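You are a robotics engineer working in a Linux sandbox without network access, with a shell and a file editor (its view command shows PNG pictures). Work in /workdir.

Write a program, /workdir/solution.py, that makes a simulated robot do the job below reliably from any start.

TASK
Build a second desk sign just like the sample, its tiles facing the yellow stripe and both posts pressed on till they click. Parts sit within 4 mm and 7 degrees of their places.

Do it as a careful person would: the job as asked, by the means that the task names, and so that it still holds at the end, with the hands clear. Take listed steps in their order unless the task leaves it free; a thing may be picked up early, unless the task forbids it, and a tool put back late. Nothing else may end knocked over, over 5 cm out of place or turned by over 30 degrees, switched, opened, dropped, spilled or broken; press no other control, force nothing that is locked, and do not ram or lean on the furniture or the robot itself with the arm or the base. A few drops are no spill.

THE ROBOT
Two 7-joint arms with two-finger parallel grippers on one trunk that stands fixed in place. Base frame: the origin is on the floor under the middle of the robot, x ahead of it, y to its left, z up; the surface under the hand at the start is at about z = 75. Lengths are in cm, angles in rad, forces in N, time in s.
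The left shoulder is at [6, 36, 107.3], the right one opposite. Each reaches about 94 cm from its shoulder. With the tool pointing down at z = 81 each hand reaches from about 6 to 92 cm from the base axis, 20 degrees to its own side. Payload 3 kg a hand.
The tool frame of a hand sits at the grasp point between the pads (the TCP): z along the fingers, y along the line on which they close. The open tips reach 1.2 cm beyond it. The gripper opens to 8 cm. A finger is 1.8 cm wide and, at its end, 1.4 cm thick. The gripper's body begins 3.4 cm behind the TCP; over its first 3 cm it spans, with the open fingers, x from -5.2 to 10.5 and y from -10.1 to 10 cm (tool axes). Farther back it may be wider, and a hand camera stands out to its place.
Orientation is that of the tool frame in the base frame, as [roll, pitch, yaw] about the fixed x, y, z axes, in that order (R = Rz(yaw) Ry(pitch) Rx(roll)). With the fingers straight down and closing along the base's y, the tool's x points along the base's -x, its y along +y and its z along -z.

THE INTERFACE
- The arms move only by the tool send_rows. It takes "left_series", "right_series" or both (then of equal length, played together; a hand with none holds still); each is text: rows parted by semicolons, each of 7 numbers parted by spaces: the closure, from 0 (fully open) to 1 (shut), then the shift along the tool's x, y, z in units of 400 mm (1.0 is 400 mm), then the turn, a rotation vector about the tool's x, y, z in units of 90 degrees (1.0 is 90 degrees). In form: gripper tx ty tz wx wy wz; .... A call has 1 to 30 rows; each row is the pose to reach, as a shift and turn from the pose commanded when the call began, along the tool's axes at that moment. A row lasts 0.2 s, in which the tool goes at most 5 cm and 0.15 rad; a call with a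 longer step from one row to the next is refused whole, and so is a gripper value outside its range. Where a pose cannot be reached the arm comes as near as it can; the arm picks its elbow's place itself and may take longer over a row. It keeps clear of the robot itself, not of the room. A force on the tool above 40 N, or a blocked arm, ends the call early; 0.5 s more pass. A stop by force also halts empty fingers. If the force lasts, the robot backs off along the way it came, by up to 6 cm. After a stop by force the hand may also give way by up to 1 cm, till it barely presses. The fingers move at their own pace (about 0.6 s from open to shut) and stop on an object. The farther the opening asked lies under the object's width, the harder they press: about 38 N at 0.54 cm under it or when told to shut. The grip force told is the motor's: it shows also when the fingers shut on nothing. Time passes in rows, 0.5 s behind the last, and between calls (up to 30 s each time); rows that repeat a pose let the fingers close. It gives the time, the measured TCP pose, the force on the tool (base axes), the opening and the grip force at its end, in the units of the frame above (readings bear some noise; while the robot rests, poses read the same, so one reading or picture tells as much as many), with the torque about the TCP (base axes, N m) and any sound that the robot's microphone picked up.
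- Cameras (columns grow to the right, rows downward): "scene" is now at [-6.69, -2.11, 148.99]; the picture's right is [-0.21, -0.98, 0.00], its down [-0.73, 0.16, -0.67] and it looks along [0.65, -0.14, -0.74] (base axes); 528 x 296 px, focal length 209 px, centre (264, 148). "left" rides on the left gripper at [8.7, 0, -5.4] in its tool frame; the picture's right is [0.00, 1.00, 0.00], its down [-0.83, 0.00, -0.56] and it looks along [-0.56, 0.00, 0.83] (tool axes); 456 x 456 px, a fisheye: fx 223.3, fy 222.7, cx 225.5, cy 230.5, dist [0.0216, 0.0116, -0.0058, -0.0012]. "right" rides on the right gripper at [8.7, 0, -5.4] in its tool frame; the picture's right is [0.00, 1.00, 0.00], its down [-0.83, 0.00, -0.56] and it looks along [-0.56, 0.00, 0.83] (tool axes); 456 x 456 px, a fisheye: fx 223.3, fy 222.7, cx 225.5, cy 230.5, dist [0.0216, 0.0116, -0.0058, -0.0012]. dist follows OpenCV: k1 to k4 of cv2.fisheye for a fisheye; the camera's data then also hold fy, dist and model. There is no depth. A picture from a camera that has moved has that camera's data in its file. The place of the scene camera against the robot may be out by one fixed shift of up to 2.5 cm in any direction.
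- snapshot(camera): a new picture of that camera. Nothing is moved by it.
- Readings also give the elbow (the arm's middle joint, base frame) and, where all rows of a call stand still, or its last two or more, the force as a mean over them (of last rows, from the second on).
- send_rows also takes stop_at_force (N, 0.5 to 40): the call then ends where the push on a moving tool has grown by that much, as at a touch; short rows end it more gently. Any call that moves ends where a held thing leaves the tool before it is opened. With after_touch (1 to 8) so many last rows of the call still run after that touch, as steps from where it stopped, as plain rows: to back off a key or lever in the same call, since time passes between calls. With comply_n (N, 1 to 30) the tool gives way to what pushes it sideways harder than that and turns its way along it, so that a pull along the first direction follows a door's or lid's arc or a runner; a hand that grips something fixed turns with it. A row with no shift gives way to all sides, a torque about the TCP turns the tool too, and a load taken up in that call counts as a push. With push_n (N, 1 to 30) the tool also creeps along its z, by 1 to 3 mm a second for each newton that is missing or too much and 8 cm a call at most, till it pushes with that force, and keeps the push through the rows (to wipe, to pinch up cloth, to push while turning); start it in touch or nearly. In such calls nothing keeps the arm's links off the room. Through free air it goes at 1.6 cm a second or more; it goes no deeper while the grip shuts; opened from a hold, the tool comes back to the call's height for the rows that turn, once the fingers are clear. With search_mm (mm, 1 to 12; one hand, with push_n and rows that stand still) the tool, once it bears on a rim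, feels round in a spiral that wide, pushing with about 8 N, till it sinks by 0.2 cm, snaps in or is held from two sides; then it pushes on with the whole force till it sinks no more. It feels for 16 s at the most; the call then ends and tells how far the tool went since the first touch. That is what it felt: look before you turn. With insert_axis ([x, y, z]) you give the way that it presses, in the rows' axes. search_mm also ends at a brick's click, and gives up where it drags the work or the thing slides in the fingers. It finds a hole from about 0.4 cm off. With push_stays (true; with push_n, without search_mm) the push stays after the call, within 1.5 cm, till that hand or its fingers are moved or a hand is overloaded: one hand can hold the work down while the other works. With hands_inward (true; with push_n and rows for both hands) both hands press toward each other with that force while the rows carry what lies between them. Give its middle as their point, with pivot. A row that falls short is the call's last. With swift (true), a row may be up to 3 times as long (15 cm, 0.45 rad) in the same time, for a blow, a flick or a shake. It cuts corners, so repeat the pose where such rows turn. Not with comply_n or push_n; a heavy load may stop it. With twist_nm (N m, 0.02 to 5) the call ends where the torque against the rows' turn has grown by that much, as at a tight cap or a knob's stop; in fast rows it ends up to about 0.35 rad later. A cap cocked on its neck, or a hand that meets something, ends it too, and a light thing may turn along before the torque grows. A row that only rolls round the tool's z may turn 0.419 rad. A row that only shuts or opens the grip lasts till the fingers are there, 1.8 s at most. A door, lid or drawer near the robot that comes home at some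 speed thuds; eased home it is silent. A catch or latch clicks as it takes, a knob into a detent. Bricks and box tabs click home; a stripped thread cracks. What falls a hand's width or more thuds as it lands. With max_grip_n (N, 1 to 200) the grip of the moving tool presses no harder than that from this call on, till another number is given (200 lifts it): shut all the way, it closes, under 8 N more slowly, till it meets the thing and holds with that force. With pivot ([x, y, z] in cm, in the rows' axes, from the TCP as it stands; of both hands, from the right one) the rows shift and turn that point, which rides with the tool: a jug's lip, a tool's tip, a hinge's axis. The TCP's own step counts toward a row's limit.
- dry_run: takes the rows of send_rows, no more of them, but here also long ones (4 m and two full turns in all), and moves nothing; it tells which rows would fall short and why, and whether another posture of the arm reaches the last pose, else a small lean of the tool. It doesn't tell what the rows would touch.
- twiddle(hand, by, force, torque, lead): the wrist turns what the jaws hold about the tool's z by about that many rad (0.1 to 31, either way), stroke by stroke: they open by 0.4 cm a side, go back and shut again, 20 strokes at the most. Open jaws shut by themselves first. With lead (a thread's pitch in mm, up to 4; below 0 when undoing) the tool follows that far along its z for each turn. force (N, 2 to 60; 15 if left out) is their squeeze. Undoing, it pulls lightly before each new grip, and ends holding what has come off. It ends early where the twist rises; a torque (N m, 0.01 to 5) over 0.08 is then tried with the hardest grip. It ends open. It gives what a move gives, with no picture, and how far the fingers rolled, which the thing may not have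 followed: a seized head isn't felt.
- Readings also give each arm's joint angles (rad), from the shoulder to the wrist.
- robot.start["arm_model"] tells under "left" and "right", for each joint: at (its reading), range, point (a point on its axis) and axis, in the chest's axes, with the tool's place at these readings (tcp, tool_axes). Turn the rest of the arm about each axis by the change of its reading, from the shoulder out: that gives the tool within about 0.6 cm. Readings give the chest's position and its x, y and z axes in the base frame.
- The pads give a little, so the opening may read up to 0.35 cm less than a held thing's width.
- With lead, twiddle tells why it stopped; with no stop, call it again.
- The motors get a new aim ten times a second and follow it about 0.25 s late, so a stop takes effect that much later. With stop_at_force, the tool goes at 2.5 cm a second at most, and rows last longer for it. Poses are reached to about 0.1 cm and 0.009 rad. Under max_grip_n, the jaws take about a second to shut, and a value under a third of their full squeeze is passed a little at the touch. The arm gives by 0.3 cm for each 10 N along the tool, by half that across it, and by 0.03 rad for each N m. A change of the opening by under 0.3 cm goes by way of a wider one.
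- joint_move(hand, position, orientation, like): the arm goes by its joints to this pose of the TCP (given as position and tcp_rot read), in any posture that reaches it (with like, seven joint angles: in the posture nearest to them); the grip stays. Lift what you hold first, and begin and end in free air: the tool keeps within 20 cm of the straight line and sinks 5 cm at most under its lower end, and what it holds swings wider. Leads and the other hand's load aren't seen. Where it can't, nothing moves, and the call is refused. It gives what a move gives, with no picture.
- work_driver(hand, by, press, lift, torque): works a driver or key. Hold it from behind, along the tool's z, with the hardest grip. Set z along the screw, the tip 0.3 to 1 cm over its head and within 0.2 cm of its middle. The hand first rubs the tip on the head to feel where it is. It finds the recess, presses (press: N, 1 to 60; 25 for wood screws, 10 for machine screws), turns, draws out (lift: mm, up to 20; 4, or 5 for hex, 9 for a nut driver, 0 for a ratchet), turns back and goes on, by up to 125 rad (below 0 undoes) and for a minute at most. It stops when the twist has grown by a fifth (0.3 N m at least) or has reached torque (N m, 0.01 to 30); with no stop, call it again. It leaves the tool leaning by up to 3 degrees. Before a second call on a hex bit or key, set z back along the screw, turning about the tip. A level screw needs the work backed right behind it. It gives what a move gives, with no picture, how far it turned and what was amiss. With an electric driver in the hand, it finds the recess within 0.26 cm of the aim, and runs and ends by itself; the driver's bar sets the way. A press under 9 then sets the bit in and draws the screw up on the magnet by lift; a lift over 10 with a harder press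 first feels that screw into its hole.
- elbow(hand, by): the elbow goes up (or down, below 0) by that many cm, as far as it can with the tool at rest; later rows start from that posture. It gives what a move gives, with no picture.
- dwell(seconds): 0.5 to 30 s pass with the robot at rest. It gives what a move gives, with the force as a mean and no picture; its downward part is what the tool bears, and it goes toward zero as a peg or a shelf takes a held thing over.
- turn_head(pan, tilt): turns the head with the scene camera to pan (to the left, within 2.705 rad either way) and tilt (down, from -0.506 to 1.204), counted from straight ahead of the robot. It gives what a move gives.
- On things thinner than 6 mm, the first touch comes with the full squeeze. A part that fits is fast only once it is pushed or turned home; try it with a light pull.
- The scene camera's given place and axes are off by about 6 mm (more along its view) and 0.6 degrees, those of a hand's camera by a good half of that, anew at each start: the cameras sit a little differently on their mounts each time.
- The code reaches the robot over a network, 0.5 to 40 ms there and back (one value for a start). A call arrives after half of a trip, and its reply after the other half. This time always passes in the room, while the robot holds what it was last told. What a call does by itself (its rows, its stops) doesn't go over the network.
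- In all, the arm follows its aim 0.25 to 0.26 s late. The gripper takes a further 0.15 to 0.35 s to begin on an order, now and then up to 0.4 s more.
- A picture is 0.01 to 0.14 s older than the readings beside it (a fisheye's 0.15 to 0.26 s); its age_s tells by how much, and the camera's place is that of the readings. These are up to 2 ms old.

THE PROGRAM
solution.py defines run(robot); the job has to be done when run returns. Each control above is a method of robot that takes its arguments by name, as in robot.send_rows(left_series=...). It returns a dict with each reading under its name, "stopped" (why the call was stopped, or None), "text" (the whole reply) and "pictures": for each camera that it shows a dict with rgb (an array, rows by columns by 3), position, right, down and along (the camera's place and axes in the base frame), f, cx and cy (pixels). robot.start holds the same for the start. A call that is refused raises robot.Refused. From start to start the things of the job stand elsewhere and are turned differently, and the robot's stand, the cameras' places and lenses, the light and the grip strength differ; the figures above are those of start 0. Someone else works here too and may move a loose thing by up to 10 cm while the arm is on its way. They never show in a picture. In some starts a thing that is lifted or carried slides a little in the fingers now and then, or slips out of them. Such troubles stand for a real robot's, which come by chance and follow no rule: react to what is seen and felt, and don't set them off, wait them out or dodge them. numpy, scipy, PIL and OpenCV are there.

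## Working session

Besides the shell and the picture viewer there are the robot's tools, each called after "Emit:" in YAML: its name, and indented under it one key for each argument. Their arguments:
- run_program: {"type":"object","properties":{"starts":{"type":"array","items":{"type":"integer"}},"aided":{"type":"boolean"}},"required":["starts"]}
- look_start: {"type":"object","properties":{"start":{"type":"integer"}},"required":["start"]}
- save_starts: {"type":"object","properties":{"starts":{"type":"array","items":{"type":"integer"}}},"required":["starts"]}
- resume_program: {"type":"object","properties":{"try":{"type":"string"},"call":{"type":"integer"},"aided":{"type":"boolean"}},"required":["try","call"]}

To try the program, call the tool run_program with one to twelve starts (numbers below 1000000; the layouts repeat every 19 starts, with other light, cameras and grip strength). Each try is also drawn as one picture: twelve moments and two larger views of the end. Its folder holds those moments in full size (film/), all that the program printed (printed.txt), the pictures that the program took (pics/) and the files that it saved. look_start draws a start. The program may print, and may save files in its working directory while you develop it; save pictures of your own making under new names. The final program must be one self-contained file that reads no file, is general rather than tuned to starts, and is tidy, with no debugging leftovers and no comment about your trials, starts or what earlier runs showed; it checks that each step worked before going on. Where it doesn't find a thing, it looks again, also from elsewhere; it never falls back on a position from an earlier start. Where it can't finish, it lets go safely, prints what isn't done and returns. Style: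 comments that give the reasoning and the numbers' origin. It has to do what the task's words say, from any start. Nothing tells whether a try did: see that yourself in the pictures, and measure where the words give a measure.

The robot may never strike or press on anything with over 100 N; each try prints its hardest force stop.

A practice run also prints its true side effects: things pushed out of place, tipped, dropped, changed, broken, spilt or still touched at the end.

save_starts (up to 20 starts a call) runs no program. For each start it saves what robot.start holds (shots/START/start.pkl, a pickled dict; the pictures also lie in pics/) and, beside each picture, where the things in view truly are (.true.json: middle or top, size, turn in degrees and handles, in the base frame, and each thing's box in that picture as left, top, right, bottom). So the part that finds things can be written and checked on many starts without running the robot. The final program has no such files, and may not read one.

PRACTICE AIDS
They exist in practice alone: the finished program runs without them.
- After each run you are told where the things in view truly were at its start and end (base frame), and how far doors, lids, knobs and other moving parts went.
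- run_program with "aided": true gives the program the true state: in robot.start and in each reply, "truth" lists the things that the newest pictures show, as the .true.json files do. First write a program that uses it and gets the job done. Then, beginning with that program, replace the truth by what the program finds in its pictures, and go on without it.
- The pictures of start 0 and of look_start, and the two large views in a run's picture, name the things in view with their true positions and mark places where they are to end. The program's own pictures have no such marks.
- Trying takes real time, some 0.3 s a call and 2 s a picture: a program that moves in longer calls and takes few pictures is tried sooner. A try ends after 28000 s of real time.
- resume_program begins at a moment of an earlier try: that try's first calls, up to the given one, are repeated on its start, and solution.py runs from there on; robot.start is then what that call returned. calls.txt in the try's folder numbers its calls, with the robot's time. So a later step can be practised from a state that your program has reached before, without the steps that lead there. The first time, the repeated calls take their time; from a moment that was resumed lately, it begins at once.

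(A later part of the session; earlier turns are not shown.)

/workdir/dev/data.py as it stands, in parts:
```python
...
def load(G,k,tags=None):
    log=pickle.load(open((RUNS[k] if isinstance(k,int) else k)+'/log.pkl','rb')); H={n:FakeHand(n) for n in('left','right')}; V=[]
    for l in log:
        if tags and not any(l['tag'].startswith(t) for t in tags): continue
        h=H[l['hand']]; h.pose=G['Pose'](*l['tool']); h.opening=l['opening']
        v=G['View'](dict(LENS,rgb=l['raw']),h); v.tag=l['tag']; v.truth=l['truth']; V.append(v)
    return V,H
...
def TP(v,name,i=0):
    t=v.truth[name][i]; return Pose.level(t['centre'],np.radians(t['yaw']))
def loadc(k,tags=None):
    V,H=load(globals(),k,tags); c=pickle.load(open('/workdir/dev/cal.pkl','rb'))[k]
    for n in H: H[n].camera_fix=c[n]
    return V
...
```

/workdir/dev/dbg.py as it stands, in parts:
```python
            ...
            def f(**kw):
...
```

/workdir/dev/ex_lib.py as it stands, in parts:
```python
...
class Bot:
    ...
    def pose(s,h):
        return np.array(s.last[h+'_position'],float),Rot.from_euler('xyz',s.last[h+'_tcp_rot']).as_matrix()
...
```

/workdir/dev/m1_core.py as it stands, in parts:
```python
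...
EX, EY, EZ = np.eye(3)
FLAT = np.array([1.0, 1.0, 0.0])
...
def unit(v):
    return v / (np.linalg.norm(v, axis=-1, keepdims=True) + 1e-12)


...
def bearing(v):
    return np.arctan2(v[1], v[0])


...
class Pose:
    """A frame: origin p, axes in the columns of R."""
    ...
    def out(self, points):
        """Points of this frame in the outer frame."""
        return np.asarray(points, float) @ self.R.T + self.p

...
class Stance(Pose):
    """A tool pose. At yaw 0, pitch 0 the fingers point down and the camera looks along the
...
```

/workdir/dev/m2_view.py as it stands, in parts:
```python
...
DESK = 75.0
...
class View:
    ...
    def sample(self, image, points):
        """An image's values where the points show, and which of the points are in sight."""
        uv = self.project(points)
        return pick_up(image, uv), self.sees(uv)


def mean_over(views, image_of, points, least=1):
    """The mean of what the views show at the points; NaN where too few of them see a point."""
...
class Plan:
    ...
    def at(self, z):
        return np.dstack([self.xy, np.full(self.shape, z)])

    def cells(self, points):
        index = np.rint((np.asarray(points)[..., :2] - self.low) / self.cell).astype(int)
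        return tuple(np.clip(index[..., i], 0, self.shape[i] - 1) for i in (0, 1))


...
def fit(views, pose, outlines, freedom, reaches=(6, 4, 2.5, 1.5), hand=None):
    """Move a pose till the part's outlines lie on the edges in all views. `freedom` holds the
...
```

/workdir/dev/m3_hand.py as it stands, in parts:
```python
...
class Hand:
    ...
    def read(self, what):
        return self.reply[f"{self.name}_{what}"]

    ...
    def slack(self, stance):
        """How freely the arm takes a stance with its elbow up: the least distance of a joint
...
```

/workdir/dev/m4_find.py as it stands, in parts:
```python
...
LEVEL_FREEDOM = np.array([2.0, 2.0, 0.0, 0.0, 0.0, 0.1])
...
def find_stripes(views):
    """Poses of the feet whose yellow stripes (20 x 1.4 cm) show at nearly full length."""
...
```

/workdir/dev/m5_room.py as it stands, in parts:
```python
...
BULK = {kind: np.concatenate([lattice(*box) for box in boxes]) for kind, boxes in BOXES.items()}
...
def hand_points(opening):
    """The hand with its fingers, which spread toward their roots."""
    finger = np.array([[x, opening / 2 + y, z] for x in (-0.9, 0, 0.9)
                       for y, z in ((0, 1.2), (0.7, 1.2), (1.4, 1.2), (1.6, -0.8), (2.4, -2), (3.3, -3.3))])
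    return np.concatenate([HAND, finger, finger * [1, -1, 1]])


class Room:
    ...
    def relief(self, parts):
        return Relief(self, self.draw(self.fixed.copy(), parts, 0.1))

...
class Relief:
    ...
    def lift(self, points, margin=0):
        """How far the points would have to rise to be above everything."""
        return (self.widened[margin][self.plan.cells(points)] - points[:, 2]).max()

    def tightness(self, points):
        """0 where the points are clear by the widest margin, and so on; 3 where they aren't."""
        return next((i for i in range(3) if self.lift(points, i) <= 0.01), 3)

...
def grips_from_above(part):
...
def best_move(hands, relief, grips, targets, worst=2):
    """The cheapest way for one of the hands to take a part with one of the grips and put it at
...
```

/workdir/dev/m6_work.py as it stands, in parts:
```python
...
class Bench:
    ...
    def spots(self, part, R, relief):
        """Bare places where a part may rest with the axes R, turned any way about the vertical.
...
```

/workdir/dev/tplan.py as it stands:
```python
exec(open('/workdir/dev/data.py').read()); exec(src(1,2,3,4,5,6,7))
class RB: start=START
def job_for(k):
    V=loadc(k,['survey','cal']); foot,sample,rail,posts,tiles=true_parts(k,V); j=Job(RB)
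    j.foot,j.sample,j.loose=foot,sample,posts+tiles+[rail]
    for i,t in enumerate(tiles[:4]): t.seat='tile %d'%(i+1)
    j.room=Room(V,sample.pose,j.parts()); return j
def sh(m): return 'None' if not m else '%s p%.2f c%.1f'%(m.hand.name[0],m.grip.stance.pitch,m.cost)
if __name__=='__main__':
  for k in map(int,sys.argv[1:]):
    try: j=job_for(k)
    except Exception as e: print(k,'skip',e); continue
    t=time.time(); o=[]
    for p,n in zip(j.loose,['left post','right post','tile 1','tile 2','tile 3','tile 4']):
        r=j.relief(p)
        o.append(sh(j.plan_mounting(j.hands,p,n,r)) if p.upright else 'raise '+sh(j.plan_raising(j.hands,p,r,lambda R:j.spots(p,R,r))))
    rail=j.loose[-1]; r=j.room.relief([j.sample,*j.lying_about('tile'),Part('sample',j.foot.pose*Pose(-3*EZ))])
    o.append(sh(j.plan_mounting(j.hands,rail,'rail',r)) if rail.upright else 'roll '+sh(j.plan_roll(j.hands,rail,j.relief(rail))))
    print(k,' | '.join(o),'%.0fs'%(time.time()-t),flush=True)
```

Emit:
run_program:
  starts: [57,60,61,66]
  aided: true

```text
start 57: the program ran to its end; ended at 580 s after 366 calls; force stops 0; side effects: none; picture: runs/013_start57/film.png
truly, at the start (base frame, cm): sign foot middle [59.7, -15.8, 76.5], turned -84.0 degrees; number eight tile middle [55.9, 23.5, 79.0], turned -79.0 degrees; number two tile middle [58.4, 10.5, 79.0], turned -79.0 degrees; arrow tile middle [64.2, 25.1, 79.0], turned -79.0 degrees; number four tile middle [65.4, 18.6, 79.0], turned -79.0 degrees; top rail middle [60.6, -40.4, 77.0], turned 144.0 degrees; sign post middle [68.7, -13.1, 77.7], turned -90.0 degrees; sign post middle [51.9, -21.8, 77.7], turned 152.0 degrees; number three tile middle [57.2, 17.0, 79.0], turned -79.0 degrees; tile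 holder middle [61.3, 17.8, 76.1], turned -79.0 degrees; number six tile middle [66.7, 12.1, 79.0], turned -79.0 degrees; post holder middle [57.3, -35.4, 76.0], turned -94.0 degrees; clear tape roll middle [80.1, -22.2, 75.6], turned -90.0 degrees; front right aerial middle [87.0, 30.3, 82.0], turned to -16.2 degrees (shut 0.0, open -75.0); empty tape core middle [82.2, -6.7, 78.7], turned 100.0 degrees; tape dispenser middle [81.2, -6.3, 77.6], turned -90.0 degrees
truly, at the end (base frame, cm): sign foot middle [59.7, -15.8, 76.5], turned -84.0 degrees; number eight tile middle [59.9, -18.0, 78.8], turned -84.0 degrees; number two tile middle [59.0, -9.1, 78.8], turned -84.0 degrees; arrow tile middle [60.3, -22.4, 78.8], turned -84.0 degrees; number four tile middle [59.5, -13.5, 78.8], turned -84.0 degrees; top rail middle [59.7, -15.7, 81.6], turned 96.0 degrees; sign post middle [58.7, -6.0, 79.8], turned -127.0 degrees; sign post middle [60.7, -25.6, 79.8], turned 142.0 degrees; post holder middle [57.3, -35.4, 76.0], turned -94.0 degrees; number three tile middle [57.2, 17.0, 79.0], turned -79.0 degrees; tile holder middle [61.3, 17.8, 76.1], turned -79.0 degrees; stapler arm middle [53.1, -80.1, 79.1], turned to -0.0 degrees (shut 0.0, open 9.0)
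truly, parts that move: front right aerial turns from 0 (shut) to -75 (open) degrees: -16.2 at the start, -16.2 to -16.2 on the way, -16.2 at the end; stapler arm turns from 0 (shut) to 9 (open) degrees: -0 at the start, -0 to -0 on the way, -0 at the end; right aerial turns from 0 (shut) to -75 (open) degrees: -5.1 at the start, -5.1 to -5.1 on the way, -5.1 at the end; cable flap turns from 0 (shut) to 100 (open) degrees: 27 at the start, 27 to 27 on the way, 27 at the end; tape end slides from 0 (shut) to 90 (open) mm: 0 at the start, 0 to 0 on the way, 0 at the end; router power button slides from 0 (shut) to 2 (open) mm: -0 at the start, -0 to -0 on the way, -0 at the end; pairing button slides from 0 (shut) to 2 (open) mm: -0 at the start, -0 to -0 on the way, -0 at the end
The sign is built.

start 60: the program ran to its end; ended at 1508 s after 885 calls; force stops 0; side effects: none; picture: runs/013_start60/film.png
truly, at the start (base frame, cm): sign foot middle [65.5, -5.7, 76.5], turned -94.0 degrees; number eight tile middle [53.3, 29.4, 79.0], turned -91.0 degrees; number two tile middle [53.0, 16.2, 79.0], turned -91.0 degrees; arrow tile middle [61.7, 29.2, 79.0], turned -91.0 degrees; number four tile middle [61.5, 22.6, 79.0], turned -91.0 degrees; top rail middle [42.3, -6.4, 75.8], turned 81.0 degrees; sign post middle [51.3, 2.8, 77.7], turned 59.0 degrees; sign post middle [58.4, -37.3, 77.7], turned 135.0 degrees; number three tile middle [53.1, 22.8, 79.0], turned -91.0 degrees; tile holder middle [57.3, 22.7, 76.1], turned -91.0 degrees; post holder middle [51.6, -26.5, 76.0], turned -91.0 degrees; number six tile middle [61.4, 16.0, 79.0], turned -91.0 degrees; front right aerial middle [82.0, 35.3, 82.0], turned to -16.2 degrees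 (shut 0.0, open -75.0); clear tape roll middle [75.1, -17.2, 75.6], turned -90.0 degrees; network plug middle [82.6, 42.9, 77.9], turned -99.0 degrees; empty tape core middle [77.2, -1.6, 78.7], turned 100.0 degrees
truly, at the end (base frame, cm): sign foot middle [65.5, -5.7, 76.5], turned -94.0 degrees; number eight tile middle [53.9, 0.0, 77.8], turned -94.0 degrees; number two tile middle [65.9, 1.1, 78.8], turned -94.0 degrees; arrow tile middle [65.0, -12.4, 78.8], turned -94.0 degrees; number four tile middle [65.6, -3.7, 78.8], turned -94.0 degrees; top rail middle [42.3, -6.4, 75.8], turned 81.0 degrees; sign post middle [66.1, 4.2, 79.8], turned 27.0 degrees; sign post middle [64.8, -15.5, 79.8], turned 108.0 degrees; post holder middle [51.6, -26.5, 76.0], turned -91.0 degrees; number three tile middle [53.2, 22.8, 79.0], turned -91.0 degrees; stapler arm middle [48.1, -75.0, 79.1], turned to -0.0 degrees (shut 0.0, open 9.0); tile holder middle [57.4, 22.7, 76.1], turned -91.0 degrees; stapler middle [48.0, -75.0, 76.6], turned -20.0 degrees; sample sign middle [74.2, -38.7, 80.2], turned -79.0 degrees; number six tile middle [61.4, 16.0, 79.0], turned -91.0 degrees
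truly, parts that move: front right aerial turns from 0 (shut) to -75 (open) degrees: -16.2 at the start, -16.2 to -16.2 on the way, -16.2 at the end; stapler arm turns from 0 (shut) to 9 (open) degrees: -0 at the start, -0 to -0 on the way, -0 at the end; right aerial turns from 0 (shut) to -75 (open) degrees: -5.1 at the start, -5.1 to -5.1 on the way, -5.1 at the end; cable flap turns from 0 (shut) to 100 (open) degrees: 27 at the start, 27 to 27 on the way, 27 at the end; tape end slides from 0 (shut) to 90 (open) mm: 0 at the start, 0 to 0 on the way, 0 at the end; rear right aerial turns from 0 (shut) to 75 (open) degrees: 8.5 at the start, 8.5 to 8.5 on the way, 8.5 at the end; pairing button slides from 0 (shut) to 2 (open) mm: -0 at the start, -0 to -0 on the way, -0 at the end; router power button slides from 0 (shut) to 2 (open) mm: -0 at the start, -0 to -0 on the way, -0 at the end
Looking again: 'tile 1' is not in its place.
Looking again: the part does not enter its seat.
Looking again: the part does not enter its seat.
Looking again: a tile is not where it was seen.
Looking again: the part does not enter its seat.
Looking again: a tile is not where it was seen.
Looking again: a tile does not bear the print that it should.
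Looking again: a tile is not where it was seen.
Looking again: a tile is not where it was seen.
Looking again: a tile is not where it was seen.
Not done: rail, tile 3.

start 61: the program ran to its end; ended at 1016 s after 598 calls; force stops 0; side effects: none; picture: runs/013_start61/film.png
truly, at the start (base frame, cm): sign foot middle [57.8, 0.6, 76.5], turned 155.0 degrees; number eight tile middle [59.0, 38.2, 79.0], turned -87.0 degrees; number two tile middle [59.7, 25.1, 79.0], turned -87.0 degrees; arrow tile middle [67.4, 38.7, 79.0], turned -87.0 degrees; number four tile middle [67.7, 32.1, 79.0], turned -87.0 degrees; top rail middle [68.5, -27.7, 76.8], turned 81.0 degrees; sign post middle [72.7, 1.2, 77.7], turned 113.0 degrees; sign post middle [48.7, -19.4, 78.9], turned 125.0 degrees; post holder middle [59.5, -19.9, 76.0], turned -86.0 degrees; number three tile middle [59.3, 31.6, 79.0], turned -87.0 degrees; clear tape roll middle [80.1, -7.2, 75.6], turned -90.0 degrees; sample sign middle [85.0, -27.8, 80.2], turned -81.0 degrees; number six tile middle [68.1, 25.5, 79.0], turned -87.0 degrees; tile holder middle [63.5, 31.9, 76.1], turned -87.0 degrees; empty tape core middle [82.2, 8.3, 78.7], turned 100.0 degrees; tape dispenser middle [81.2, 8.7, 77.6], turned -90.0 degrees
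truly, at the end (base frame, cm): sign foot middle [57.8, 0.6, 76.5], turned 155.0 degrees; number eight tile middle [55.8, 1.5, 78.8], turned 155.0 degrees; number two tile middle [63.9, -2.3, 78.8], turned 155.0 degrees; arrow tile middle [51.8, 3.4, 78.8], turned 155.0 degrees; number four tile middle [59.9, -0.4, 78.8], turned 155.0 degrees; top rail middle [57.8, 0.6, 81.6], turned 155.0 degrees; sign post middle [66.7, -3.6, 79.8], turned 77.0 degrees; sign post middle [48.9, 4.8, 79.8], turned 114.0 degrees; number three tile middle [59.3, 31.6, 79.0], turned -87.0 degrees; stapler arm middle [53.1, -65.1, 79.1], turned to -0.0 degrees (shut 0.0, open 9.0); stapler middle [53.0, -65.0, 76.6], turned -20.0 degrees; tile holder middle [63.5, 31.9, 76.1], turned -87.0 degrees; number six tile middle [68.1, 25.5, 79.0], turned -87.0 degrees; post holder middle [59.5, -19.9, 76.0], turned -86.0 degrees
truly, parts that move: stapler arm turns from 0 (shut) to 9 (open) degrees: -0 at the start, -0 to -0 on the way, -0 at the end; front right aerial turns from 0 (shut) to -75 (open) degrees: -16.2 at the start, -16.2 to -16.2 on the way, -16.2 at the end; right aerial turns from 0 (shut) to -75 (open) degrees: -5.1 at the start, -5.1 to -5.1 on the way, -5.1 at the end; tape end slides from 0 (shut) to 90 (open) mm: 0 at the start, 0 to 0 on the way, 0 at the end; cable flap turns from 0 (shut) to 100 (open) degrees: 27 at the start, 27 to 27 on the way, 27 at the end; pairing button slides from 0 (shut) to 2 (open) mm: -0 at the start, -0 to -0 on the way, -0 at the end
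Looking again: the part does not enter its seat.
Looking again: no way to bring the part for 'tile 3' to its seat.
Looking again: the part does not enter its seat.
The sign is built.

start 66: the program ran to its end; ended at 479 s after 312 calls; force stops 0; side effects: none; picture: runs/013_start66/film.png
truly, at the start (base frame, cm): sign foot middle [57.0, 5.4, 76.5], turned -100.0 degrees; number eight tile middle [60.6, 40.2, 79.0], turned -88.0 degrees; number two tile middle [61.0, 27.0, 79.0], turned -88.0 degrees; arrow tile middle [69.0, 40.5, 79.0], turned -88.0 degrees; number four tile middle [69.2, 33.9, 79.0], turned -88.0 degrees; top rail middle [64.9, -20.7, 77.0], turned 65.0 degrees; sign post middle [74.3, 12.2, 77.7], turned -161.0 degrees; sign post middle [49.6, -12.2, 77.7], turned -68.0 degrees; number three tile middle [60.8, 33.6, 79.0], turned -88.0 degrees; tile holder middle [65.0, 33.8, 76.1], turned -88.0 degrees; number six tile middle [69.4, 27.3, 79.0], turned -88.0 degrees; post holder middle [65.6, -19.8, 76.0], turned -93.0 degrees; clear tape roll middle [85.1, -7.2, 75.6], turned -90.0 degrees; empty tape core middle [87.2, 8.4, 78.7], turned 100.0 degrees; tape spindle middle [87.2, 8.7, 78.7], turned 90.0 degrees; tape dispenser middle [86.2, 8.7, 77.6], turned -90.0 degrees
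truly, at the end (base frame, cm): sign foot middle [57.0, 5.4, 76.5], turned -99.0 degrees; number eight tile middle [56.6, 3.2, 78.8], turned -99.0 degrees; number two tile middle [58.1, 12.0, 78.8], turned -99.0 degrees; arrow tile middle [55.9, -1.3, 78.8], turned -99.0 degrees; number four tile middle [57.4, 7.7, 78.8], turned -99.0 degrees; top rail middle [57.1, 5.4, 81.6], turned 81.0 degrees; sign post middle [58.6, 15.1, 79.8], turned -177.0 degrees; sign post middle [55.4, -4.3, 79.8], turned -82.0 degrees; number three tile middle [60.8, 33.6, 79.0], turned -88.0 degrees; stapler arm middle [58.1, -65.0, 79.1], turned to -0.0 degrees (shut 0.0, open 9.0); tile holder middle [65.0, 33.8, 76.1], turned -88.0 degrees; stapler middle [58.0, -65.0, 76.6], turned -20.0 degrees; number six tile middle [69.4, 27.3, 79.0], turned -88.0 degrees
truly, parts that move: stapler arm turns from 0 (shut) to 9 (open) degrees: -0 at the start, -0 to -0 on the way, -0 at the end; front right aerial turns from 0 (shut) to -75 (open) degrees: -16.2 at the start, -16.2 to -16.2 on the way, -16.2 at the end; right aerial turns from 0 (shut) to -75 (open) degrees: -5.1 at the start, -5.1 to -5.1 on the way, -5.1 at the end; tape end slides from 0 (shut) to 90 (open) mm: 0 at the start, 0 to 0 on the way, 0 at the end; cable flap turns from 0 (shut) to 100 (open) degrees: 27 at the start, 27 to 27 on the way, 27 at the end
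The sign is built.
```

```bash
cd /workdir/runs; cut -c1-170 013_start57/out.txt
```

```text
   0.0  free_hands
   6.4  survey 0
  53.2      = calibrate [-0.26  0.29 -0.03 -0.18  0.15  0.11] P[ 59.72 -15.79  75.  ] y-84.0 [1. 1. 1. 1.] cpu0
  80.4      = calibrate [ 0.01  0.22 -0.   -0.33  0.17  0.17] P[ 59.72 -15.77  75.  ] y-84.0 [1. 1. 1. 1.] cpu0
 117.8        = match_tiles [0.96, 0.97, 0.97, 0.97] cpu0
 117.8    = survey 
         sample@[ 81.31 -38.03  75.  ] y-70 up[0. 0. 1.] s1.00
         foot@[ 59.72 -15.77  75.  ] y-84 up[0. 0. 1.] s1.00
         post@[ 68.74 -13.1   76.8 ] y11 up[0. 0. 1.] s0.94
         post@[ 51.89 -21.81  76.8 ] y-11 up[0. 0. 1.] s0.88
         tile[tile 3]@[55.92 23.46 79.  ] y-79 up[0. 0. 1.] s0.88
         tile[tile 1]@[58.41 10.56 79.  ] y-79 up[0. 0. 1.] s0.76
         tile[tile 4]@[64.1  25.06 79.  ] y-80 up[0. 0. 1.] s0.79
         tile[tile 2]@[65.33 18.53 79.  ] y-78 up[0. 0. 1.] s0.70
         tile@[66.56 12.13 79.  ] y-76 up[0. 0. 1.] s0.70
         tile@[57.16 17.01 79.  ] y-79 up[0. 0. 1.] s0.61
         tile@[65.93 15.18 79.  ] y-77 up[0. 0. 1.] s0.37
         rail@[ 60.62 -40.42  76.92] y144 up[ 0.01 -0.01  1.  ] s0.90 cpu14
 117.8  place_foot
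 117.8  clear_rail
 117.8  mount post@[ 68.74 -13.1   76.8 ] y11 up[0. 0. 1.] s0.94 left post
 126.3      = examine post@[ 68.72 -13.11  76.8 ] y13 up[0. 0. 1.] s0.90 cpu0
 126.3    pick Move(right S[ 68.72 -13.11  77.8 ] y0 p0.00 w1.6 o3.4 -> S[58.69 -5.93 79.8 ] y-37 p0.00 c0.2)
 140.4      = pick opening 1.53 cpu0
 145.8        = locate_foot P[ 59.72 -15.76  75.  ] y-84.0 cpu0
 145.8        = end_offset -0.02 cpu0
 145.8      = check_load P[0.   0.   0.91] y166.9 cpu0
 149.2    lower right S[58.69 -5.92 79.71] y-37 p0.00 1.00 8 0.12
 155.5        * call 80 stop: stopped in row 13 (right hand): the force on the t heard: snap [58.67 -5.99 79.74] F [-0.2 -0.2  1. ]
 155.5      = lower miss [ 0.07 -0.03  0.03] cpu0
 163.1          = locate_foot P[ 59.68 -15.78  75.  ] y-84.0 cpu0
 163.1      = confirm post@[-9.87  0.06  3.8 ] y60 up[-0. -0.  1.] s0.90 cpu0
 163.1  mount post@[ 51.89 -21.81  76.8 ] y-11 up[0. 0. 1.] s0.88 right post
 170.1      = examine post@[ 51.91 -21.82  76.8 ] y-14 up[0. 0. 1.] s0.87 cpu0
 170.1    pick Move(right S[ 51.91 -21.82  77.8 ] y0 p0.00 w1.6 o3.4 -> S[ 60.72 -25.62  79.8 ] y-10 p0.00 c0.4)
 182.0      = pick opening 1.53 cpu0
 186.1        = locate_foot P[ 59.69 -15.82  75.  ] y-84.0 cpu0
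 186.1        = end_offset 0.14 cpu0
 186.1      = check_load P[-0.04 -0.    1.  ] y-165.6 cpu0
 188.4    lower right S[ 60.69 -25.66  79.8 ] y-10 p-0.00 1.00 8 0.12
 193.8        * call 110 stop: stopped in row 13 (right hand): the force on the t heard: snap [ 60.65 -25.61  79.82] F [0.4 0.1 1.5]
 193.8      = lower miss [-0.05 -0.04  0.02] cpu0
 201.3          = locate_foot P[ 59.69 -15.81  75.  ] y-84.2 cpu0
 201.3      = confirm post@[9.94 0.07 3.8 ] y60 up[-0. -0.  1.] s0.87 cpu0
 201.3  mount tile[tile 1]@[58.41 10.56 79.  ] y-79 up[0. 0. 1.] s0.76 tile 1
 213.1      = examine tile[tile 1]@[58.5  10.51 79.  ] y-79 up[0. 0. 1.] s0.70 cpu0
 213.1    pick Move(left S[58.5  10.51 80.4 ] y-79 p0.00 w0.8 o2.6 -> S[59.   -9.09 80.2 ] y-84 p0.00 c1.5)
 226.2      = pick opening 0.77 cpu0
 231.9        = locate_foot P[ 59.73 -15.83  75.  ] y-84.2 cpu0
 231.9        = end_offset -0.10 cpu0
 231.9      = check_load P[ 0.08 -0.    1.4 ] y-180.0 cpu0
 235.0    lower left S[59.1  -9.64 80.2 ] y-84 p0.00 1.00 3 0.12
 241.5        * call 145 stop: stopped in row 12 (left hand): the force on the to heard: None [59.04 -9.67 80.22] F [-0.1 -0.3  0.3]
 241.5      = lower miss [ 0.02 -0.07  0.02] cpu0
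 244.3      * call 147 stop: stopped in row 5 (left hand): the force on the too heard: None [59.05 -9.37 80.39] F [-0.4 -0.4  0.4]
 245.6      * call 148 stop: stopped in row 4 (left hand): the force on the too heard: None [59.05 -9.38 80.21] F [-0.4 -0.8 -0.1]
 253.9          = locate_foot P[ 59.74 -15.8   75.  ] y-84.2 cpu0
 253.9      = confirm tile[tile 1]@[-6.64 -0.02  3.78] y0 up[-0.01  0.01  1.  ] s0.70 cpu0
 253.9  mount tile[tile 4]@[64.1  25.06 79.  ] y-80 up[0. 0. 1.] s0.79 tile 4
 262.0      = examine tile[tile 4]@[64.25 25.04 79.  ] y-79 up[0. 0. 1.] s0.68 cpu0
 262.0    pick Move(left S[64.25 25.04 80.4 ] y-79 p0.00 w0.8 o2.6 -> S[ 60.42 -22.51  80.2 ] y-84 p0.00 c2.4)
 274.2      = pick opening 0.77 cpu0
 281.2        = locate_foot P[ 59.75 -15.84  75.  ] y-84.2 cpu0
 281.2        = end_offset -0.08 cpu0
 281.2      = check_load P[ 0.02 -0.    1.4 ] y180.0 cpu0
 283.9    lower left S[ 60.39 -22.13  80.2 ] y-84 p-0.00 1.00 3 0.12
 289.3        * call 181 stop: stopped in row 6 (left hand): the force on the too heard: None [ 60.38 -22.11  80.91] F [-0.9  0.5 -0.6]
 294.4        * call 185 stop: stopped in row 6 (left hand): the force on the too heard: None [ 60.38 -22.15  80.92] F [ 0.5  0.  -1.2]
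 299.7        * call 189 stop: stopped in row 6 (left hand): the force on the too heard: None [ 60.33 -21.96  80.85] F [-0.9  0.6 -0.3]
 305.1        * call 193 stop: stopped in row 6 (left hand): the force on the too heard: None [ 60.46 -22.13  81.  ] F [-0.7 -0.7  0.3]
 312.6        * call 198 stop: stopped in row 12 (left hand): the force on the to heard: None [ 60.3  -22.18  80.22] F [1.3 0.  0.6]
 312.6      = lower miss [ 0.05 -0.09  0.02] cpu0
 317.1      * call 201 stop: stopped in row 5 (left hand): the force on the too heard: None [ 60.33 -22.58  80.2 ] F [0.9 0.3 1.3]
 324.5          = locate_foot P[ 59.75 -15.81  75.  ] y-84.2 cpu0
 324.5      = confirm tile[tile 4]@[ 6.79 -0.04  3.78] y0 up[0.   0.01 1.  ] s0.68 cpu0
 324.5  mount tile[tile 2]@[65.33 18.53 79.  ] y-78 up[0. 0. 1.] s0.70 tile 2
 331.6      = examine tile[tile 2]@[65.44 18.53 79.  ] y-81 up[0. 0. 1.] s0.67 cpu0
 331.6    pick Move(left S[65.44 18.53 80.4 ] y-81 p0.00 w0.8 o2.6 -> S[ 59.52 -13.57  80.2 ] y-84 p0.00 c3.0)
 343.8      = pick opening 0.77 cpu0
 350.4        = locate_foot P[ 59.74 -15.83  75.  ] y-84.2 cpu0
 350.4        = end_offset -0.08 cpu0
 350.4      = check_load P[-0.07  0.    1.38] y180.0 cpu0
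 352.1    lower left S[ 59.56 -14.03  80.18] y-84 p-0.00 1.00 3 0.12
 357.4        * call 233 stop: stopped in row 6 (left hand): the force on the too heard: None [ 59.59 -14.07  80.94] F [-1.   0.1  0.3]
 361.6        * call 236 stop: stopped in row 7 (left hand): the force on the too heard: None [ 59.55 -14.12  80.89] F [ 0.2 -0.4 -0.6]
 369.1        * call 241 stop: stopped in row 12 (left hand): the force on the to heard: None [ 59.5  -13.91  80.21] F [-0.2 -0.7  0.9]
 369.1      = lower miss [-0.12 -0.05  0.03] cpu0
 373.2      * call 244 stop: stopped in row 4 (left hand): the force on the too heard: None [ 59.48 -13.55  80.21] F [ 0.5 -0.8  0.4]
 381.1          = locate_foot P[ 59.73 -15.83  75.  ] y-84.1 cpu0
 381.1      = confirm tile[tile 2]@[-2.37 -0.03  3.78] y0 up[0.   0.01 1.  ] s0.67 cpu0
 381.1  mount tile[tile 3]@[55.92 23.46 79.  ] y-79 up[0. 0. 1.] s0.88 tile 3
 389.2      = examine tile[tile 3]@[56.   23.42 79.  ] y-79 up[0. 0. 1.] s0.58 cpu0
 389.2    pick Move(left S[56.   23.42 80.4 ] y-79 p0.00 w0.8 o2.6 -> S[ 59.96 -18.07  80.2 ] y-84 p0.00 c1.6)
 400.3      = pick opening 0.79 cpu0
 408.1        = locate_foot P[ 59.75 -15.81  75.  ] y-84.2 cpu0
 408.1        = end_offset -0.04 cpu0
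 408.1      = check_load P[-0.07 -0.    1.44] y180.0 cpu0
 409.7    lower left S[ 59.96 -17.95  80.24] y-84 p0.00 5.60 3 0.12
 421.8        * call 277 stop: stopped in row 9 (left hand): the force on the too heard: None [ 59.95 -17.97  80.92] F [-0.3  0.4  0.4]
 436.5        * call 282 stop: stopped in row 7 (left hand): the force on the too heard: None [ 59.94 -18.14  80.92] F [-0.7  0.9 -0.7]
 445.5        * call 287 stop: stopped in row 5 (left hand): the force on the too heard: None [ 59.95 -17.85  85.86] F [-0.9  0.3  0.2]
 458.4        * call 293 stop: stopped in row 7 (left hand): the force on the too heard: None [ 60.03 -17.95  81.01] F [-0.2  0.8  0.9]
 475.2        * call 299 stop: stopped in row 12 (left hand): the force on the to heard: None [ 59.87 -17.98  80.27] F [ 0.6 -0.5  1.6]
 475.2      = lower miss [ 0.02 -0.1   0.03] cpu0
 482.6          = locate_foot P[ 59.71 -15.82  75.  ] y-84.1 cpu0
 482.6      = confirm tile[tile 3]@[ 2.2  -0.04  3.77] y-0 up[-0.    0.02  1.  ] s0.58 cpu0
 482.6  mount rail@[ 60.62 -40.42  76.92] y144 up[ 0.01 -0.01  1.  ] s0.90 rail
 502.1      = examine rail@[ 60.54 -40.38  76.94] y144 up[ 0. -0.  1.] s0.89 cpu0
 502.1    pick Move(right S[ 60.54 -40.38  77.64] y-216 p0.00 w2.2 o4.0 -> S[ 59.71 -15.82  82.1 ] y-264 p0.00 c1.8)
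 511.8      = pick opening 2.20 cpu0
 517.4        = locate_foot P[ 59.7  -15.83  75.  ] y-84.2 cpu0
 517.4      = check_load P[-0.04  0.01  0.8 ] y-179.9 cpu0
 519.2    lower right S[ 59.71 -15.85  82.2 ] y-264 p0.02 1.90 4 0.10
 524.7        * call 332 stop: stopped in row 14 (right hand): the force on the t heard: None [ 59.75 -15.82  82.73] F [ 0.3  0.2 -0.9]
 531.0        * call 336 stop: stopped in row 7 (right hand): the force on the to heard: None [ 59.7  -15.86  83.75] F [-0.4  3.5 -0.7]
 539.3        * call 341 stop: stopped in row 15 (right hand): the force on the t heard: None [ 59.67 -15.78  82.7 ] F [ 0.4 -0.1  0. ]
 546.6        * call 346 stop: stopped in row 7 (right hand): the force on the to heard: None [ 59.82 -15.89  83.87] F [ 0.2 -1.2 -1.9]
 554.6        * call 351 stop: stopped in row 15 (right hand): the force on the t heard: None [ 59.63 -15.82  82.69] F [0.2 0.1 0.4]
 560.8        * call 355 stop: stopped in row 7 (right hand): the force on the to heard: None [ 59.82 -15.89  83.85] F [ 0.1  0.1 -0.1]
 568.5        * call 359 stop: stopped in row 18 (right hand): the force on the t heard: None [ 59.64 -15.69  82.27] F [ 0.7  0.1 -0.2]
 568.5      = lower miss [-0.16 -0.06  0.07] cpu0
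 574.9          = locate_foot P[ 59.68 -15.77  75.  ] y-84.3 cpu0
 574.9      = confirm rail@[-0.14  0.07  6.45] y180 up[0.01 0.01 1.  ] s0.89 cpu0
 574.9  free_hands
 579.9  end; calls 366 pictures 70 cpu 19
```

View /workdir/runs/013_start57/film.png

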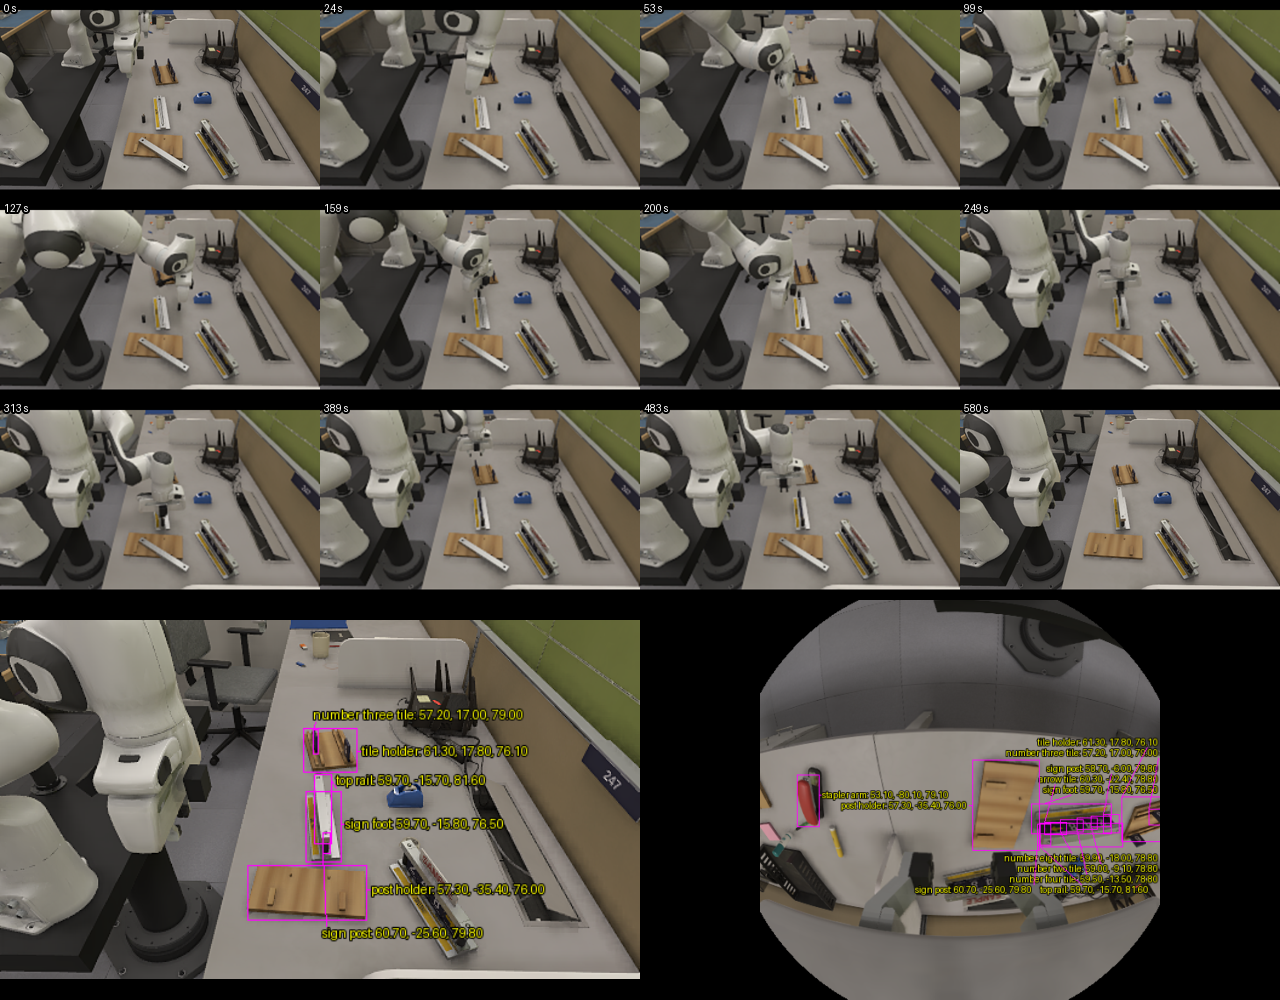

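```bash
cd /workdir/runs; cat > ../dev/lowers.py <<'EOF'
import sys,re,glob,numpy as np
def nums(s): return np.array([float(x) for x in re.findall(r'-?\d+\.?\d*',s)])
for d in sorted(sum([glob.glob('/workdir/runs/'+a+'*') for a in sys.argv[1:]],[])):
    print(d.split('/')[-1]); cur=None; o=[]
    for l in open(d+'/out.txt'):
        if 'locate_foot P' in l: yaw=np.radians(nums(l.split('] y')[1])[0])
        if '  mount ' in l: name=' '.join(l.split()[-2:]).replace('s0.','').split(' ',0)[0]
        if 'end_offset' in l: eo=l.split()[-2]
        m=re.search(r'lower (\w+) S\[(.*?)\] y(-?\d+) p(\S+)',l)
        if m: cur=nums(m[2]); o=['%-11s %s rel%4d p%s eo%s'%(name,m[1][0],(int(m[3])-np.degrees(yaw)+180)%360-180,m[4],eo)]
        elif cur is not None and '* call' in l:
            p=nums(re.search(r'\[(.*?)\]',l)[1])-cur; c,s=np.cos(yaw),np.sin(yaw)
            o.append('(%.2f %.2f %.2f%s)'%(c*p[0]+s*p[1],-s*p[0]+c*p[1],p[2],' snap' if 'snap' in l else ''))
        elif cur is not None and ('= lower' in l or 'TROUBLE' in l): print('  ',*o,'FAIL' if 'TROUBLE' in l else ''); cur=None
        if '= confirm' in l: print('      ->',re.search(r'@\[.*?\]',l)[0])
EOF
python ../dev/lowers.py 013 | cut -c1-230; grep -n "TROUBLE\|examine tile" 013_start60/out.txt | cut -c1-150
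```

```text
013_start57
   left post   r rel  47 p0.00 eo-0.02 (0.07 -0.03 0.03 snap) 
      -> @[-9.87  0.06  3.8 ]
   right post  r rel  74 p-0.00 eo0.14 (-0.05 -0.03 0.02 snap) 
      -> @[9.94 0.07 3.8 ]
   tile 1      l rel   0 p0.00 eo-0.10 (0.02 -0.06 0.02) 
      -> @[-6.64 -0.02  3.78]
   tile 4      l rel   0 p-0.00 eo-0.08 (-0.02 -0.01 0.71) (0.02 -0.01 0.72) (-0.18 -0.04 0.65) (0.01 0.07 0.80) (0.04 -0.09 0.02) 
      -> @[ 6.79 -0.04  3.78]
   tile 2      l rel   0 p-0.00 eo-0.08 (0.04 0.03 0.76) (0.09 -0.02 0.71) (-0.13 -0.05 0.03) 
      -> @[-2.37 -0.03  3.78]
   tile 3      l rel   0 p0.00 eo-0.04 (0.02 -0.01 0.68) (0.19 -0.04 0.68) (-0.10 0.00 5.62) (0.01 0.07 0.77) (0.02 -0.09 0.03) 
      -> @[ 2.2  -0.04  3.77]
   90 rail     r rel-179 p0.02 eo-0.04 (-0.03 0.04 0.53) (0.01 -0.01 1.55) (-0.07 -0.03 0.50) (0.05 0.11 1.67) (-0.04 -0.08 0.49) (0.05 0.11 1.65) (-0.17 -0.05 0.07) 
      -> @[-0.14  0.07  6.45]
013_start60
   left post   l rel  76 p-0.00 eo-0.06 (0.09 -0.02 0.00 snap) 
      -> @[-9.86  0.06  3.8 ]
   right post  r rel  67 p-0.00 eo-0.06 (-0.02 0.03 -0.01 snap) 
      -> @[9.93 0.07 3.8 ]
   tile 1      r rel-180 p0.00 eo0.04 (-0.04 0.06 0.76) (-0.07 -0.03 -0.02) 
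   tile 1      l rel   0 p-0.00 eo0.20 (-0.03 -0.01 0.18) 
      -> @[-6.75 -0.02  3.79]
   tile 4      l rel   0 p0.17 eo-0.02 (0.22 0.02 0.01) 
      -> @[ 6.68 -0.04  3.78]
   tile 2      l rel   0 p-0.33 eo-0.08 (0.05 -0.03 -0.02) 
      -> @[-2.02 -0.    3.76]
   tile 3      l rel   0 p0.00 eo0.00 (0.17 0.11 5.51) (0.16 -0.06 5.57) (-0.18 -0.06 5.60) (0.03 0.04 5.60) (0.10 -0.08 5.60) (0.12 0.08 5.62) (-0.13 -0.13 5.61) (0.16 0.02 5.59) (-0.09 0.07 5.58) FAIL
   tile 3      l rel   0 p-0.00 eo0.02 (0.18 0.11 5.62) (0.14 -0.03 5.61) (-0.12 -0.04 5.61) (0.03 0.13 5.58) (-0.03 -0.11 5.59) (0.24 0.19 5.62) (-0.11 -0.08 5.61) (0.07 -0.26 5.59) (0.06 0.16 5.58) FAIL
   tile 3      l rel   0 p-0.01 eo-0.06 (0.01 0.04 5.62) (0.16 0.05 5.61) (-0.13 0.15 5.60) (0.07 0.05 5.58) (0.07 -0.05 5.61) (0.13 0.09 5.60) (-0.17 -0.23 5.59) (0.21 -0.13 5.57) (0.00 0.14 5.61) FAIL
013_start61
   left post   l rel 169 p-0.00 eo-0.02 (-0.04 -0.02 0.72) (0.05 0.02 0.02 snap) 
      -> @[-9.89  0.    3.8 ]
   right post  l rel-166 p-0.01 eo-0.08 (-0.00 -0.01 0.00 snap) 
      -> @[ 9.84 -0.03  3.8 ]
   tile 1      l rel   0 p0.00 eo0.10 (0.00 0.01 0.69) (0.12 0.01 0.00) 
      -> @[-6.76 -0.04  3.76]
   tile 4      l rel   0 p0.17 eo0.26 (-0.08 0.04 0.03) 
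      -> @[ 6.64 -0.04  3.78]
   tile 2      l rel   0 p-0.00 eo0.12 (0.01 -0.05 0.01) 
      -> @[-2.46 -0.04  3.77]
   tile 3      l rel   0 p0.17 eo0.06 (-0.03 0.05 0.90) (0.20 -0.04 5.60) (-0.12 0.02 5.60) (-0.02 0.06 0.74) (-0.04 -0.16 0.84) (0.13 0.19 5.58) (-0.13 -0.01 5.62) (0.14 -0.14 5.58) (-0.16 0.18 5.61) FAIL
   tile 3      r rel   0 p0.01 eo-0.08 (0.02 0.01 0.00) 
      -> @[2.35 0.02 3.8 ]
   85 rail     r rel   0 p0.09 eo-0.08 (-0.00 -0.02 0.63) (0.11 0.02 0.39) (-0.01 -0.04 0.81) (0.01 0.08 0.88) (0.02 -0.08 1.46) (0.14 0.09 0.39) (-0.00 -0.07 1.43) (0.13 -0.08 0.38) (-0.21 0.11 1.68) FAIL
   91 rail     l rel-179 p0.02 eo-0.08 (-0.05 0.08 1.37) (0.11 -0.08 0.49) (0.01 0.06 1.26) (0.07 0.20 1.59) (-0.01 -0.12 0.06) 
      -> @[-0.11  0.02  6.41]
013_start66
   left post   l rel  84 p0.01 eo0.06 (0.04 -0.05 0.03 snap) 
      -> @[-9.88  0.07  3.79]
   right post  l rel  85 p-0.00 eo0.00 (-0.07 0.04 0.01 snap) 
      -> @[9.9  0.07 3.8 ]
   tile 1      l rel   0 p-0.16 eo-0.04 (0.01 -0.02 0.20) 
      -> @[-6.75 -0.02  3.77]
   tile 4      l rel   0 p-0.00 eo-0.04 (0.05 0.01 0.69) (0.09 0.02 -0.01) 
      -> @[ 6.79 -0.05  3.77]
   tile 2      l rel   0 p0.33 eo0.14 (0.06 0.02 0.71) (0.22 0.01 -0.03) 
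      -> @[-2.39 -0.03  3.77]
   tile 3      l rel   0 p-0.00 eo0.00 (-0.08 -0.02 5.60) (0.09 -0.01 0.03) 
      -> @[ 2.44 -0.03  3.78]
   91 rail     r rel-179 p0.01 eo0.00 (-0.02 -0.04 0.63) (0.09 -0.08 2.02) (-0.12 0.02 0.20) 
      -> @[-0.04  0.11  6.5 ]
46: 221.3      = examine tile[tile 1]@[53.02 16.2  79.  ] y-92 up[0. 0. 1.] s0.66 cpu0
59: 266.1      !! TROUBLE 'tile 1' is not in its place
79: 336.2      = examine tile[tile 1]@[65.95  0.5  79.  ] y-93 up[0. 0. 1.] s0.42 cpu0
93: 381.8      = examine tile[tile 4]@[61.69 29.11 79.  ] y-91 up[0. 0. 1.] s0.73 cpu0
106: 428.1      = examine tile[tile 2]@[61.53 22.52 79.  ] y-92 up[0. 0. 1.] s0.68 cpu0
120: 476.5      = examine tile[tile 3]@[53.33 29.28 79.  ] y-90 up[0. 0. 1.] s0.71 cpu0
136: 547.0      !! TROUBLE the part does not enter its seat
159: 637.8        = examine tile[tile 3]@[53.76  2.51 77.65] y-94 up[-0.    0.01  1.  ] s0.91 cpu0
165: 683.5        = examine tile[tile 3]@[51.6   2.29 77.15] y118 up[-1.   -0.01 -0.01] s0.84 cpu0
170: 721.6      = examine tile[tile 3]@[53.94  2.21 77.8 ] y-96 up[0. 0. 1.] s0.75 cpu0
186: 789.7      !! TROUBLE the part does not enter its seat
208: 879.3        !! TROUBLE a tile is not where it was seen
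229: 952.1        = examine tile[tile 3]@[54.03  2.62 77.64] y-94 up[-0.  0.  1.] s0.88 cpu0
235: 997.8        = examine tile[tile 3]@[51.38  2.3  77.13] y119 up[-1.   -0.01 -0.02] s0.75 cpu0
240:1037.2      = examine tile[tile 3]@[51.58  2.26 77.8 ] y-96 up[-0. -0.  1.] s0.83 cpu0
256:1106.3      !! TROUBLE the part does not enter its seat
279:1195.8        !! TROUBLE a tile is not where it was seen
299:1273.4      !! TROUBLE a tile does not bear the print that it should
319:1348.3        !! TROUBLE a tile is not where it was seen
340:1422.7        !! TROUBLE a tile is not where it was seen
360:1502.8        !! TROUBLE a tile is not where it was seen
```

```bash
cd /workdir/dev; cat > t20.py <<'EOF'
exec(open('/workdir/dev/tplan.py').read().split("if __name__")[0])
for n in (57,61,66):
    d='/workdir/runs/013_start%d'%n; V,H=load(globals(),d); log=pickle.load(open(d+'/log.pkl','rb'))
    for l in log: H[l['hand']].camera_fix=l['fix']
    S=[v for v in V if v.tag=='survey/read_sample']; s=find_stripes(V[:8]); s=min(s,key=lambda p:p.p[1]); s=fit(S,s,stripe_outlines,LEVEL_FREEDOM)
    C=V[-2:]; f=TP(V[-1],'sign foot'); f=fit(C,Pose(f.p-[0,0,1.5],f.R),stripe_outlines,LEVEL_FREEDOM)
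    for views,foot,nm in((S,s,'sample'),(C,f,'ours')):
        # profile of brightness down the front plane y=-1.1
        z=np.arange(5.0,8.0,.1); pts=foot.out(np.array([[[x,-1.1,zz] for x in np.arange(-8,8.1,.5)] for zz in z]))
        pr=np.nanmedian(mean_over(views,lambda v:v.shades['metal'],pts),axis=1)
        print(n,nm,'steepest rise at z=%.2f'%(z[np.nanargmax(np.diff(pr)[:14])]+.05),(pr*10).round().astype(int))
for k in (1,7,8,14,13,15):
    j=job_for(k); rail=j.loose[-1]; r=j.relief(rail); print(k,rail.pose.p,np.degrees(rail.pose.yaw).round(),'sample',j.sample.pose.p,'foot',j.foot.pose.p,'bottom %.2f'%rail.bottom)
    if not rail.upright:
        for sg in (1,-1):
            way=unit(sg*rail.pose.R[:,2]*FLAT); rolled=Pose(rail.pose.p+2*way,rail.pose.R)
            st=[Stance(rail.pose.out(x*EX)+1.65*way+2.3*EZ,bearing(way)+f) for x in(0,-3,3) for f in(-np.pi/2,np.pi/2)]
            print('  ',way,'landing lift %.2f'%r.lift(rolled.out(BULK['rail'])*FLAT+DESK*EZ,1),[r.tightness(s.out(hand_points(0))) for s in st],[round(max(h.slack(s) for h in j.hands),2) for s in st])
    t=time.time(); sp=j.spots(rail,rail.pose.R,r); m=best_move(j.hands,r,grips_from_above(rail),sp[:10]); print('   shift',len(sp),sh(m),m and m.target.p,'%.1fs'%(time.time()-t))
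EOF
python t20.py
```

```text
57 sample steepest rise at z=5.85 [3 2 2 2 2 2 2 3 4 6 7 7 7 7 7 7 7 7 7 7 7 7 8 8 8 8 8 8 8 7]
57 ours steepest rise at z=5.75 [ 3  3  3  2  3  3  3  3  5  6  6  7  7  7  7  7  6  7  7  7  7  7  7  8  9 11 12 12 12 12]
61 sample steepest rise at z=5.85 [2 2 2 2 2 2 2 3 4 6 7 7 7 7 7 7 8 8 8 7 7 7 8 8 9 9 8 8 7 7]
61 ours steepest rise at z=5.55 [ 2  2  2  2  2  3  4  5  6  6  6  6  6  6  6  6  6  6  6  6  6  7  8 10 12 12 13 13 13 13]
66 sample steepest rise at z=5.85 [3 2 3 3 2 2 3 3 4 6 7 7 7 7 7 7 7 8 8 8 7 7 8 8 9 9 9 8 8 8]
66 ours steepest rise at z=5.85 [ 3  4  3  2  2  2  2  3  4  5  6  7  7  7  7  7  7  7  7  7  7  7  7  7  8 10 11 11 11 11]
1 [ 82.47 -20.93  76.1 ] -85.0 sample [ 92.5 -23.9  75. ] foot [62.6  8.3 75. ] bottom 74.88
   [-1.   -0.09 -0.  ] landing lift 1.20 [1, 1, 0, 0, 3, 3] [np.float64(0.66), np.float64(0.4), np.float64(0.64), np.float64(0.37), np.float64(0.67), np.float64(0.44)]
   [1.   0.09 0.  ] landing lift 1.10 [3, 3, 3, 3, 3, 3] [np.float64(0.28), np.float64(0.29), np.float64(0.2), np.float64(0.2), np.float64(0.33), np.float64(0.33)]
   shift 22 r p0.00 c13.4 [66.5  0.  76.1] 0.3s
7 [ 81.88 -13.58  76.06] 92.0 sample [ 91.1 -24.8  75. ] foot [71.8 -0.3 75. ] bottom 74.92
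   [ 1.    0.03 -0.  ] landing lift 0.00 [3, 3, 3, 3, 1, 1] [-1.0, -1.0, np.float64(0.17), np.float64(0.17), -1.0, -1.0]
   [-1.   -0.03  0.  ] landing lift 1.20 [3, 3, 3, 3, 1, 1] [np.float64(0.55), np.float64(0.25), np.float64(0.63), np.float64(0.29), np.float64(0.46), np.float64(0.21)]
   shift 0 None None 1.1s
8 [ 74.32 -21.32  76.01] 5.0 sample [ 97.9 -33.7  75. ] foot [78.9 -8.3 75. ] bottom 74.86
   [ 0.09 -1.    0.  ] landing lift 1.20 [0, 0, 0, 0, 0, 0] [np.float64(0.61), np.float64(0.88), np.float64(0.61), np.float64(0.96), np.float64(0.6), np.float64(0.79)]
   [-0.09  1.   -0.  ] landing lift 2.10 [0, 0, 0, 0, 0, 0] [np.float64(0.87), np.float64(0.65), np.float64(0.95), np.float64(0.66), np.float64(0.78), np.float64(0.65)]
   shift 16 r p0.00 c9.4 [66.5 -5.  76.1] 0.9s
14 [ 67.56 -23.58  75.97] 77.0 sample [ 84.1 -28.8  75. ] foot [61.3  1.2 75. ] bottom 74.79
   [ 0.97 -0.23 -0.  ] landing lift 0.00 [0, 0, 0, 0, 0, 0] [np.float64(0.08), np.float64(1.02), np.float64(0.13), np.float64(1.04), np.float64(0.04), np.float64(0.99)]
   [-0.97  0.23  0.  ] landing lift 1.20 [0, 0, 0, 0, 0, 0] [np.float64(1.08), np.float64(0.06), np.float64(1.03), np.float64(0.11), np.float64(1.05), np.float64(0.02)]
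   shift 54 r p0.00 c6.5 [ 64.  -12.5  76.1] 1.6s
13 [ 77.21 -19.66  75.7 ] 99.0 sample [ 86.6 -24.7  75. ] foot [53.8  4.7 75. ] bottom 74.83
   shift 60 None None 0.2s
15 [ 66.71 -11.22  75.73] 79.0 sample [ 76.5 -32.9  75. ] foot [ 57.5 -10.9  75. ] bottom 74.89
   shift 46 r p0.00 c4.9 [49.   0.  75.8] 0.7s
```

```bash
cd /workdir/dev; cat > t21.py <<'EOF'
exec(open('/workdir/dev/tplan.py').read().split("if __name__")[0])
ims=[]
for k in map(int,sys.argv[1:]):
    j=job_for(k); V=loadc(k,['survey','cal','rail','sample']); r=j.relief(); pl=j.room.plan
    ph=np.dstack([np.nan_to_num(np.nanmedian([np.where(s,a,np.nan) for a,s in (v.sample(v.rgb[...,c].copy(),pl.at(76)) for v in V)],axis=0)) for c in range(3)])
    ph=np.clip(ph*170,0,255).astype(np.uint8); h=cv2.applyColorMap(np.clip((r.widened[2]-75)*25,0,255).astype(np.uint8),cv2.COLORMAP_TURBO)[...,::-1].copy()
    cv2.polylines(h,[np.c_[pl.cells(j.room.span[:,0])[::-1]].astype(np.int32)],True,(255,255,255))
    ims.append(np.hstack([ph[::-1,::-1][:,40:-30],h[::-1,::-1][:,40:-30]]))
cv2.imwrite('/tmp/h.png',np.vstack([np.hstack(ims[i:i+2]) for i in range(0,len(ims),2)])[...,::-1])
EOF
python t21.py 1 7 8 13 14 10 2>/dev/null
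```

```text
(no output)
```

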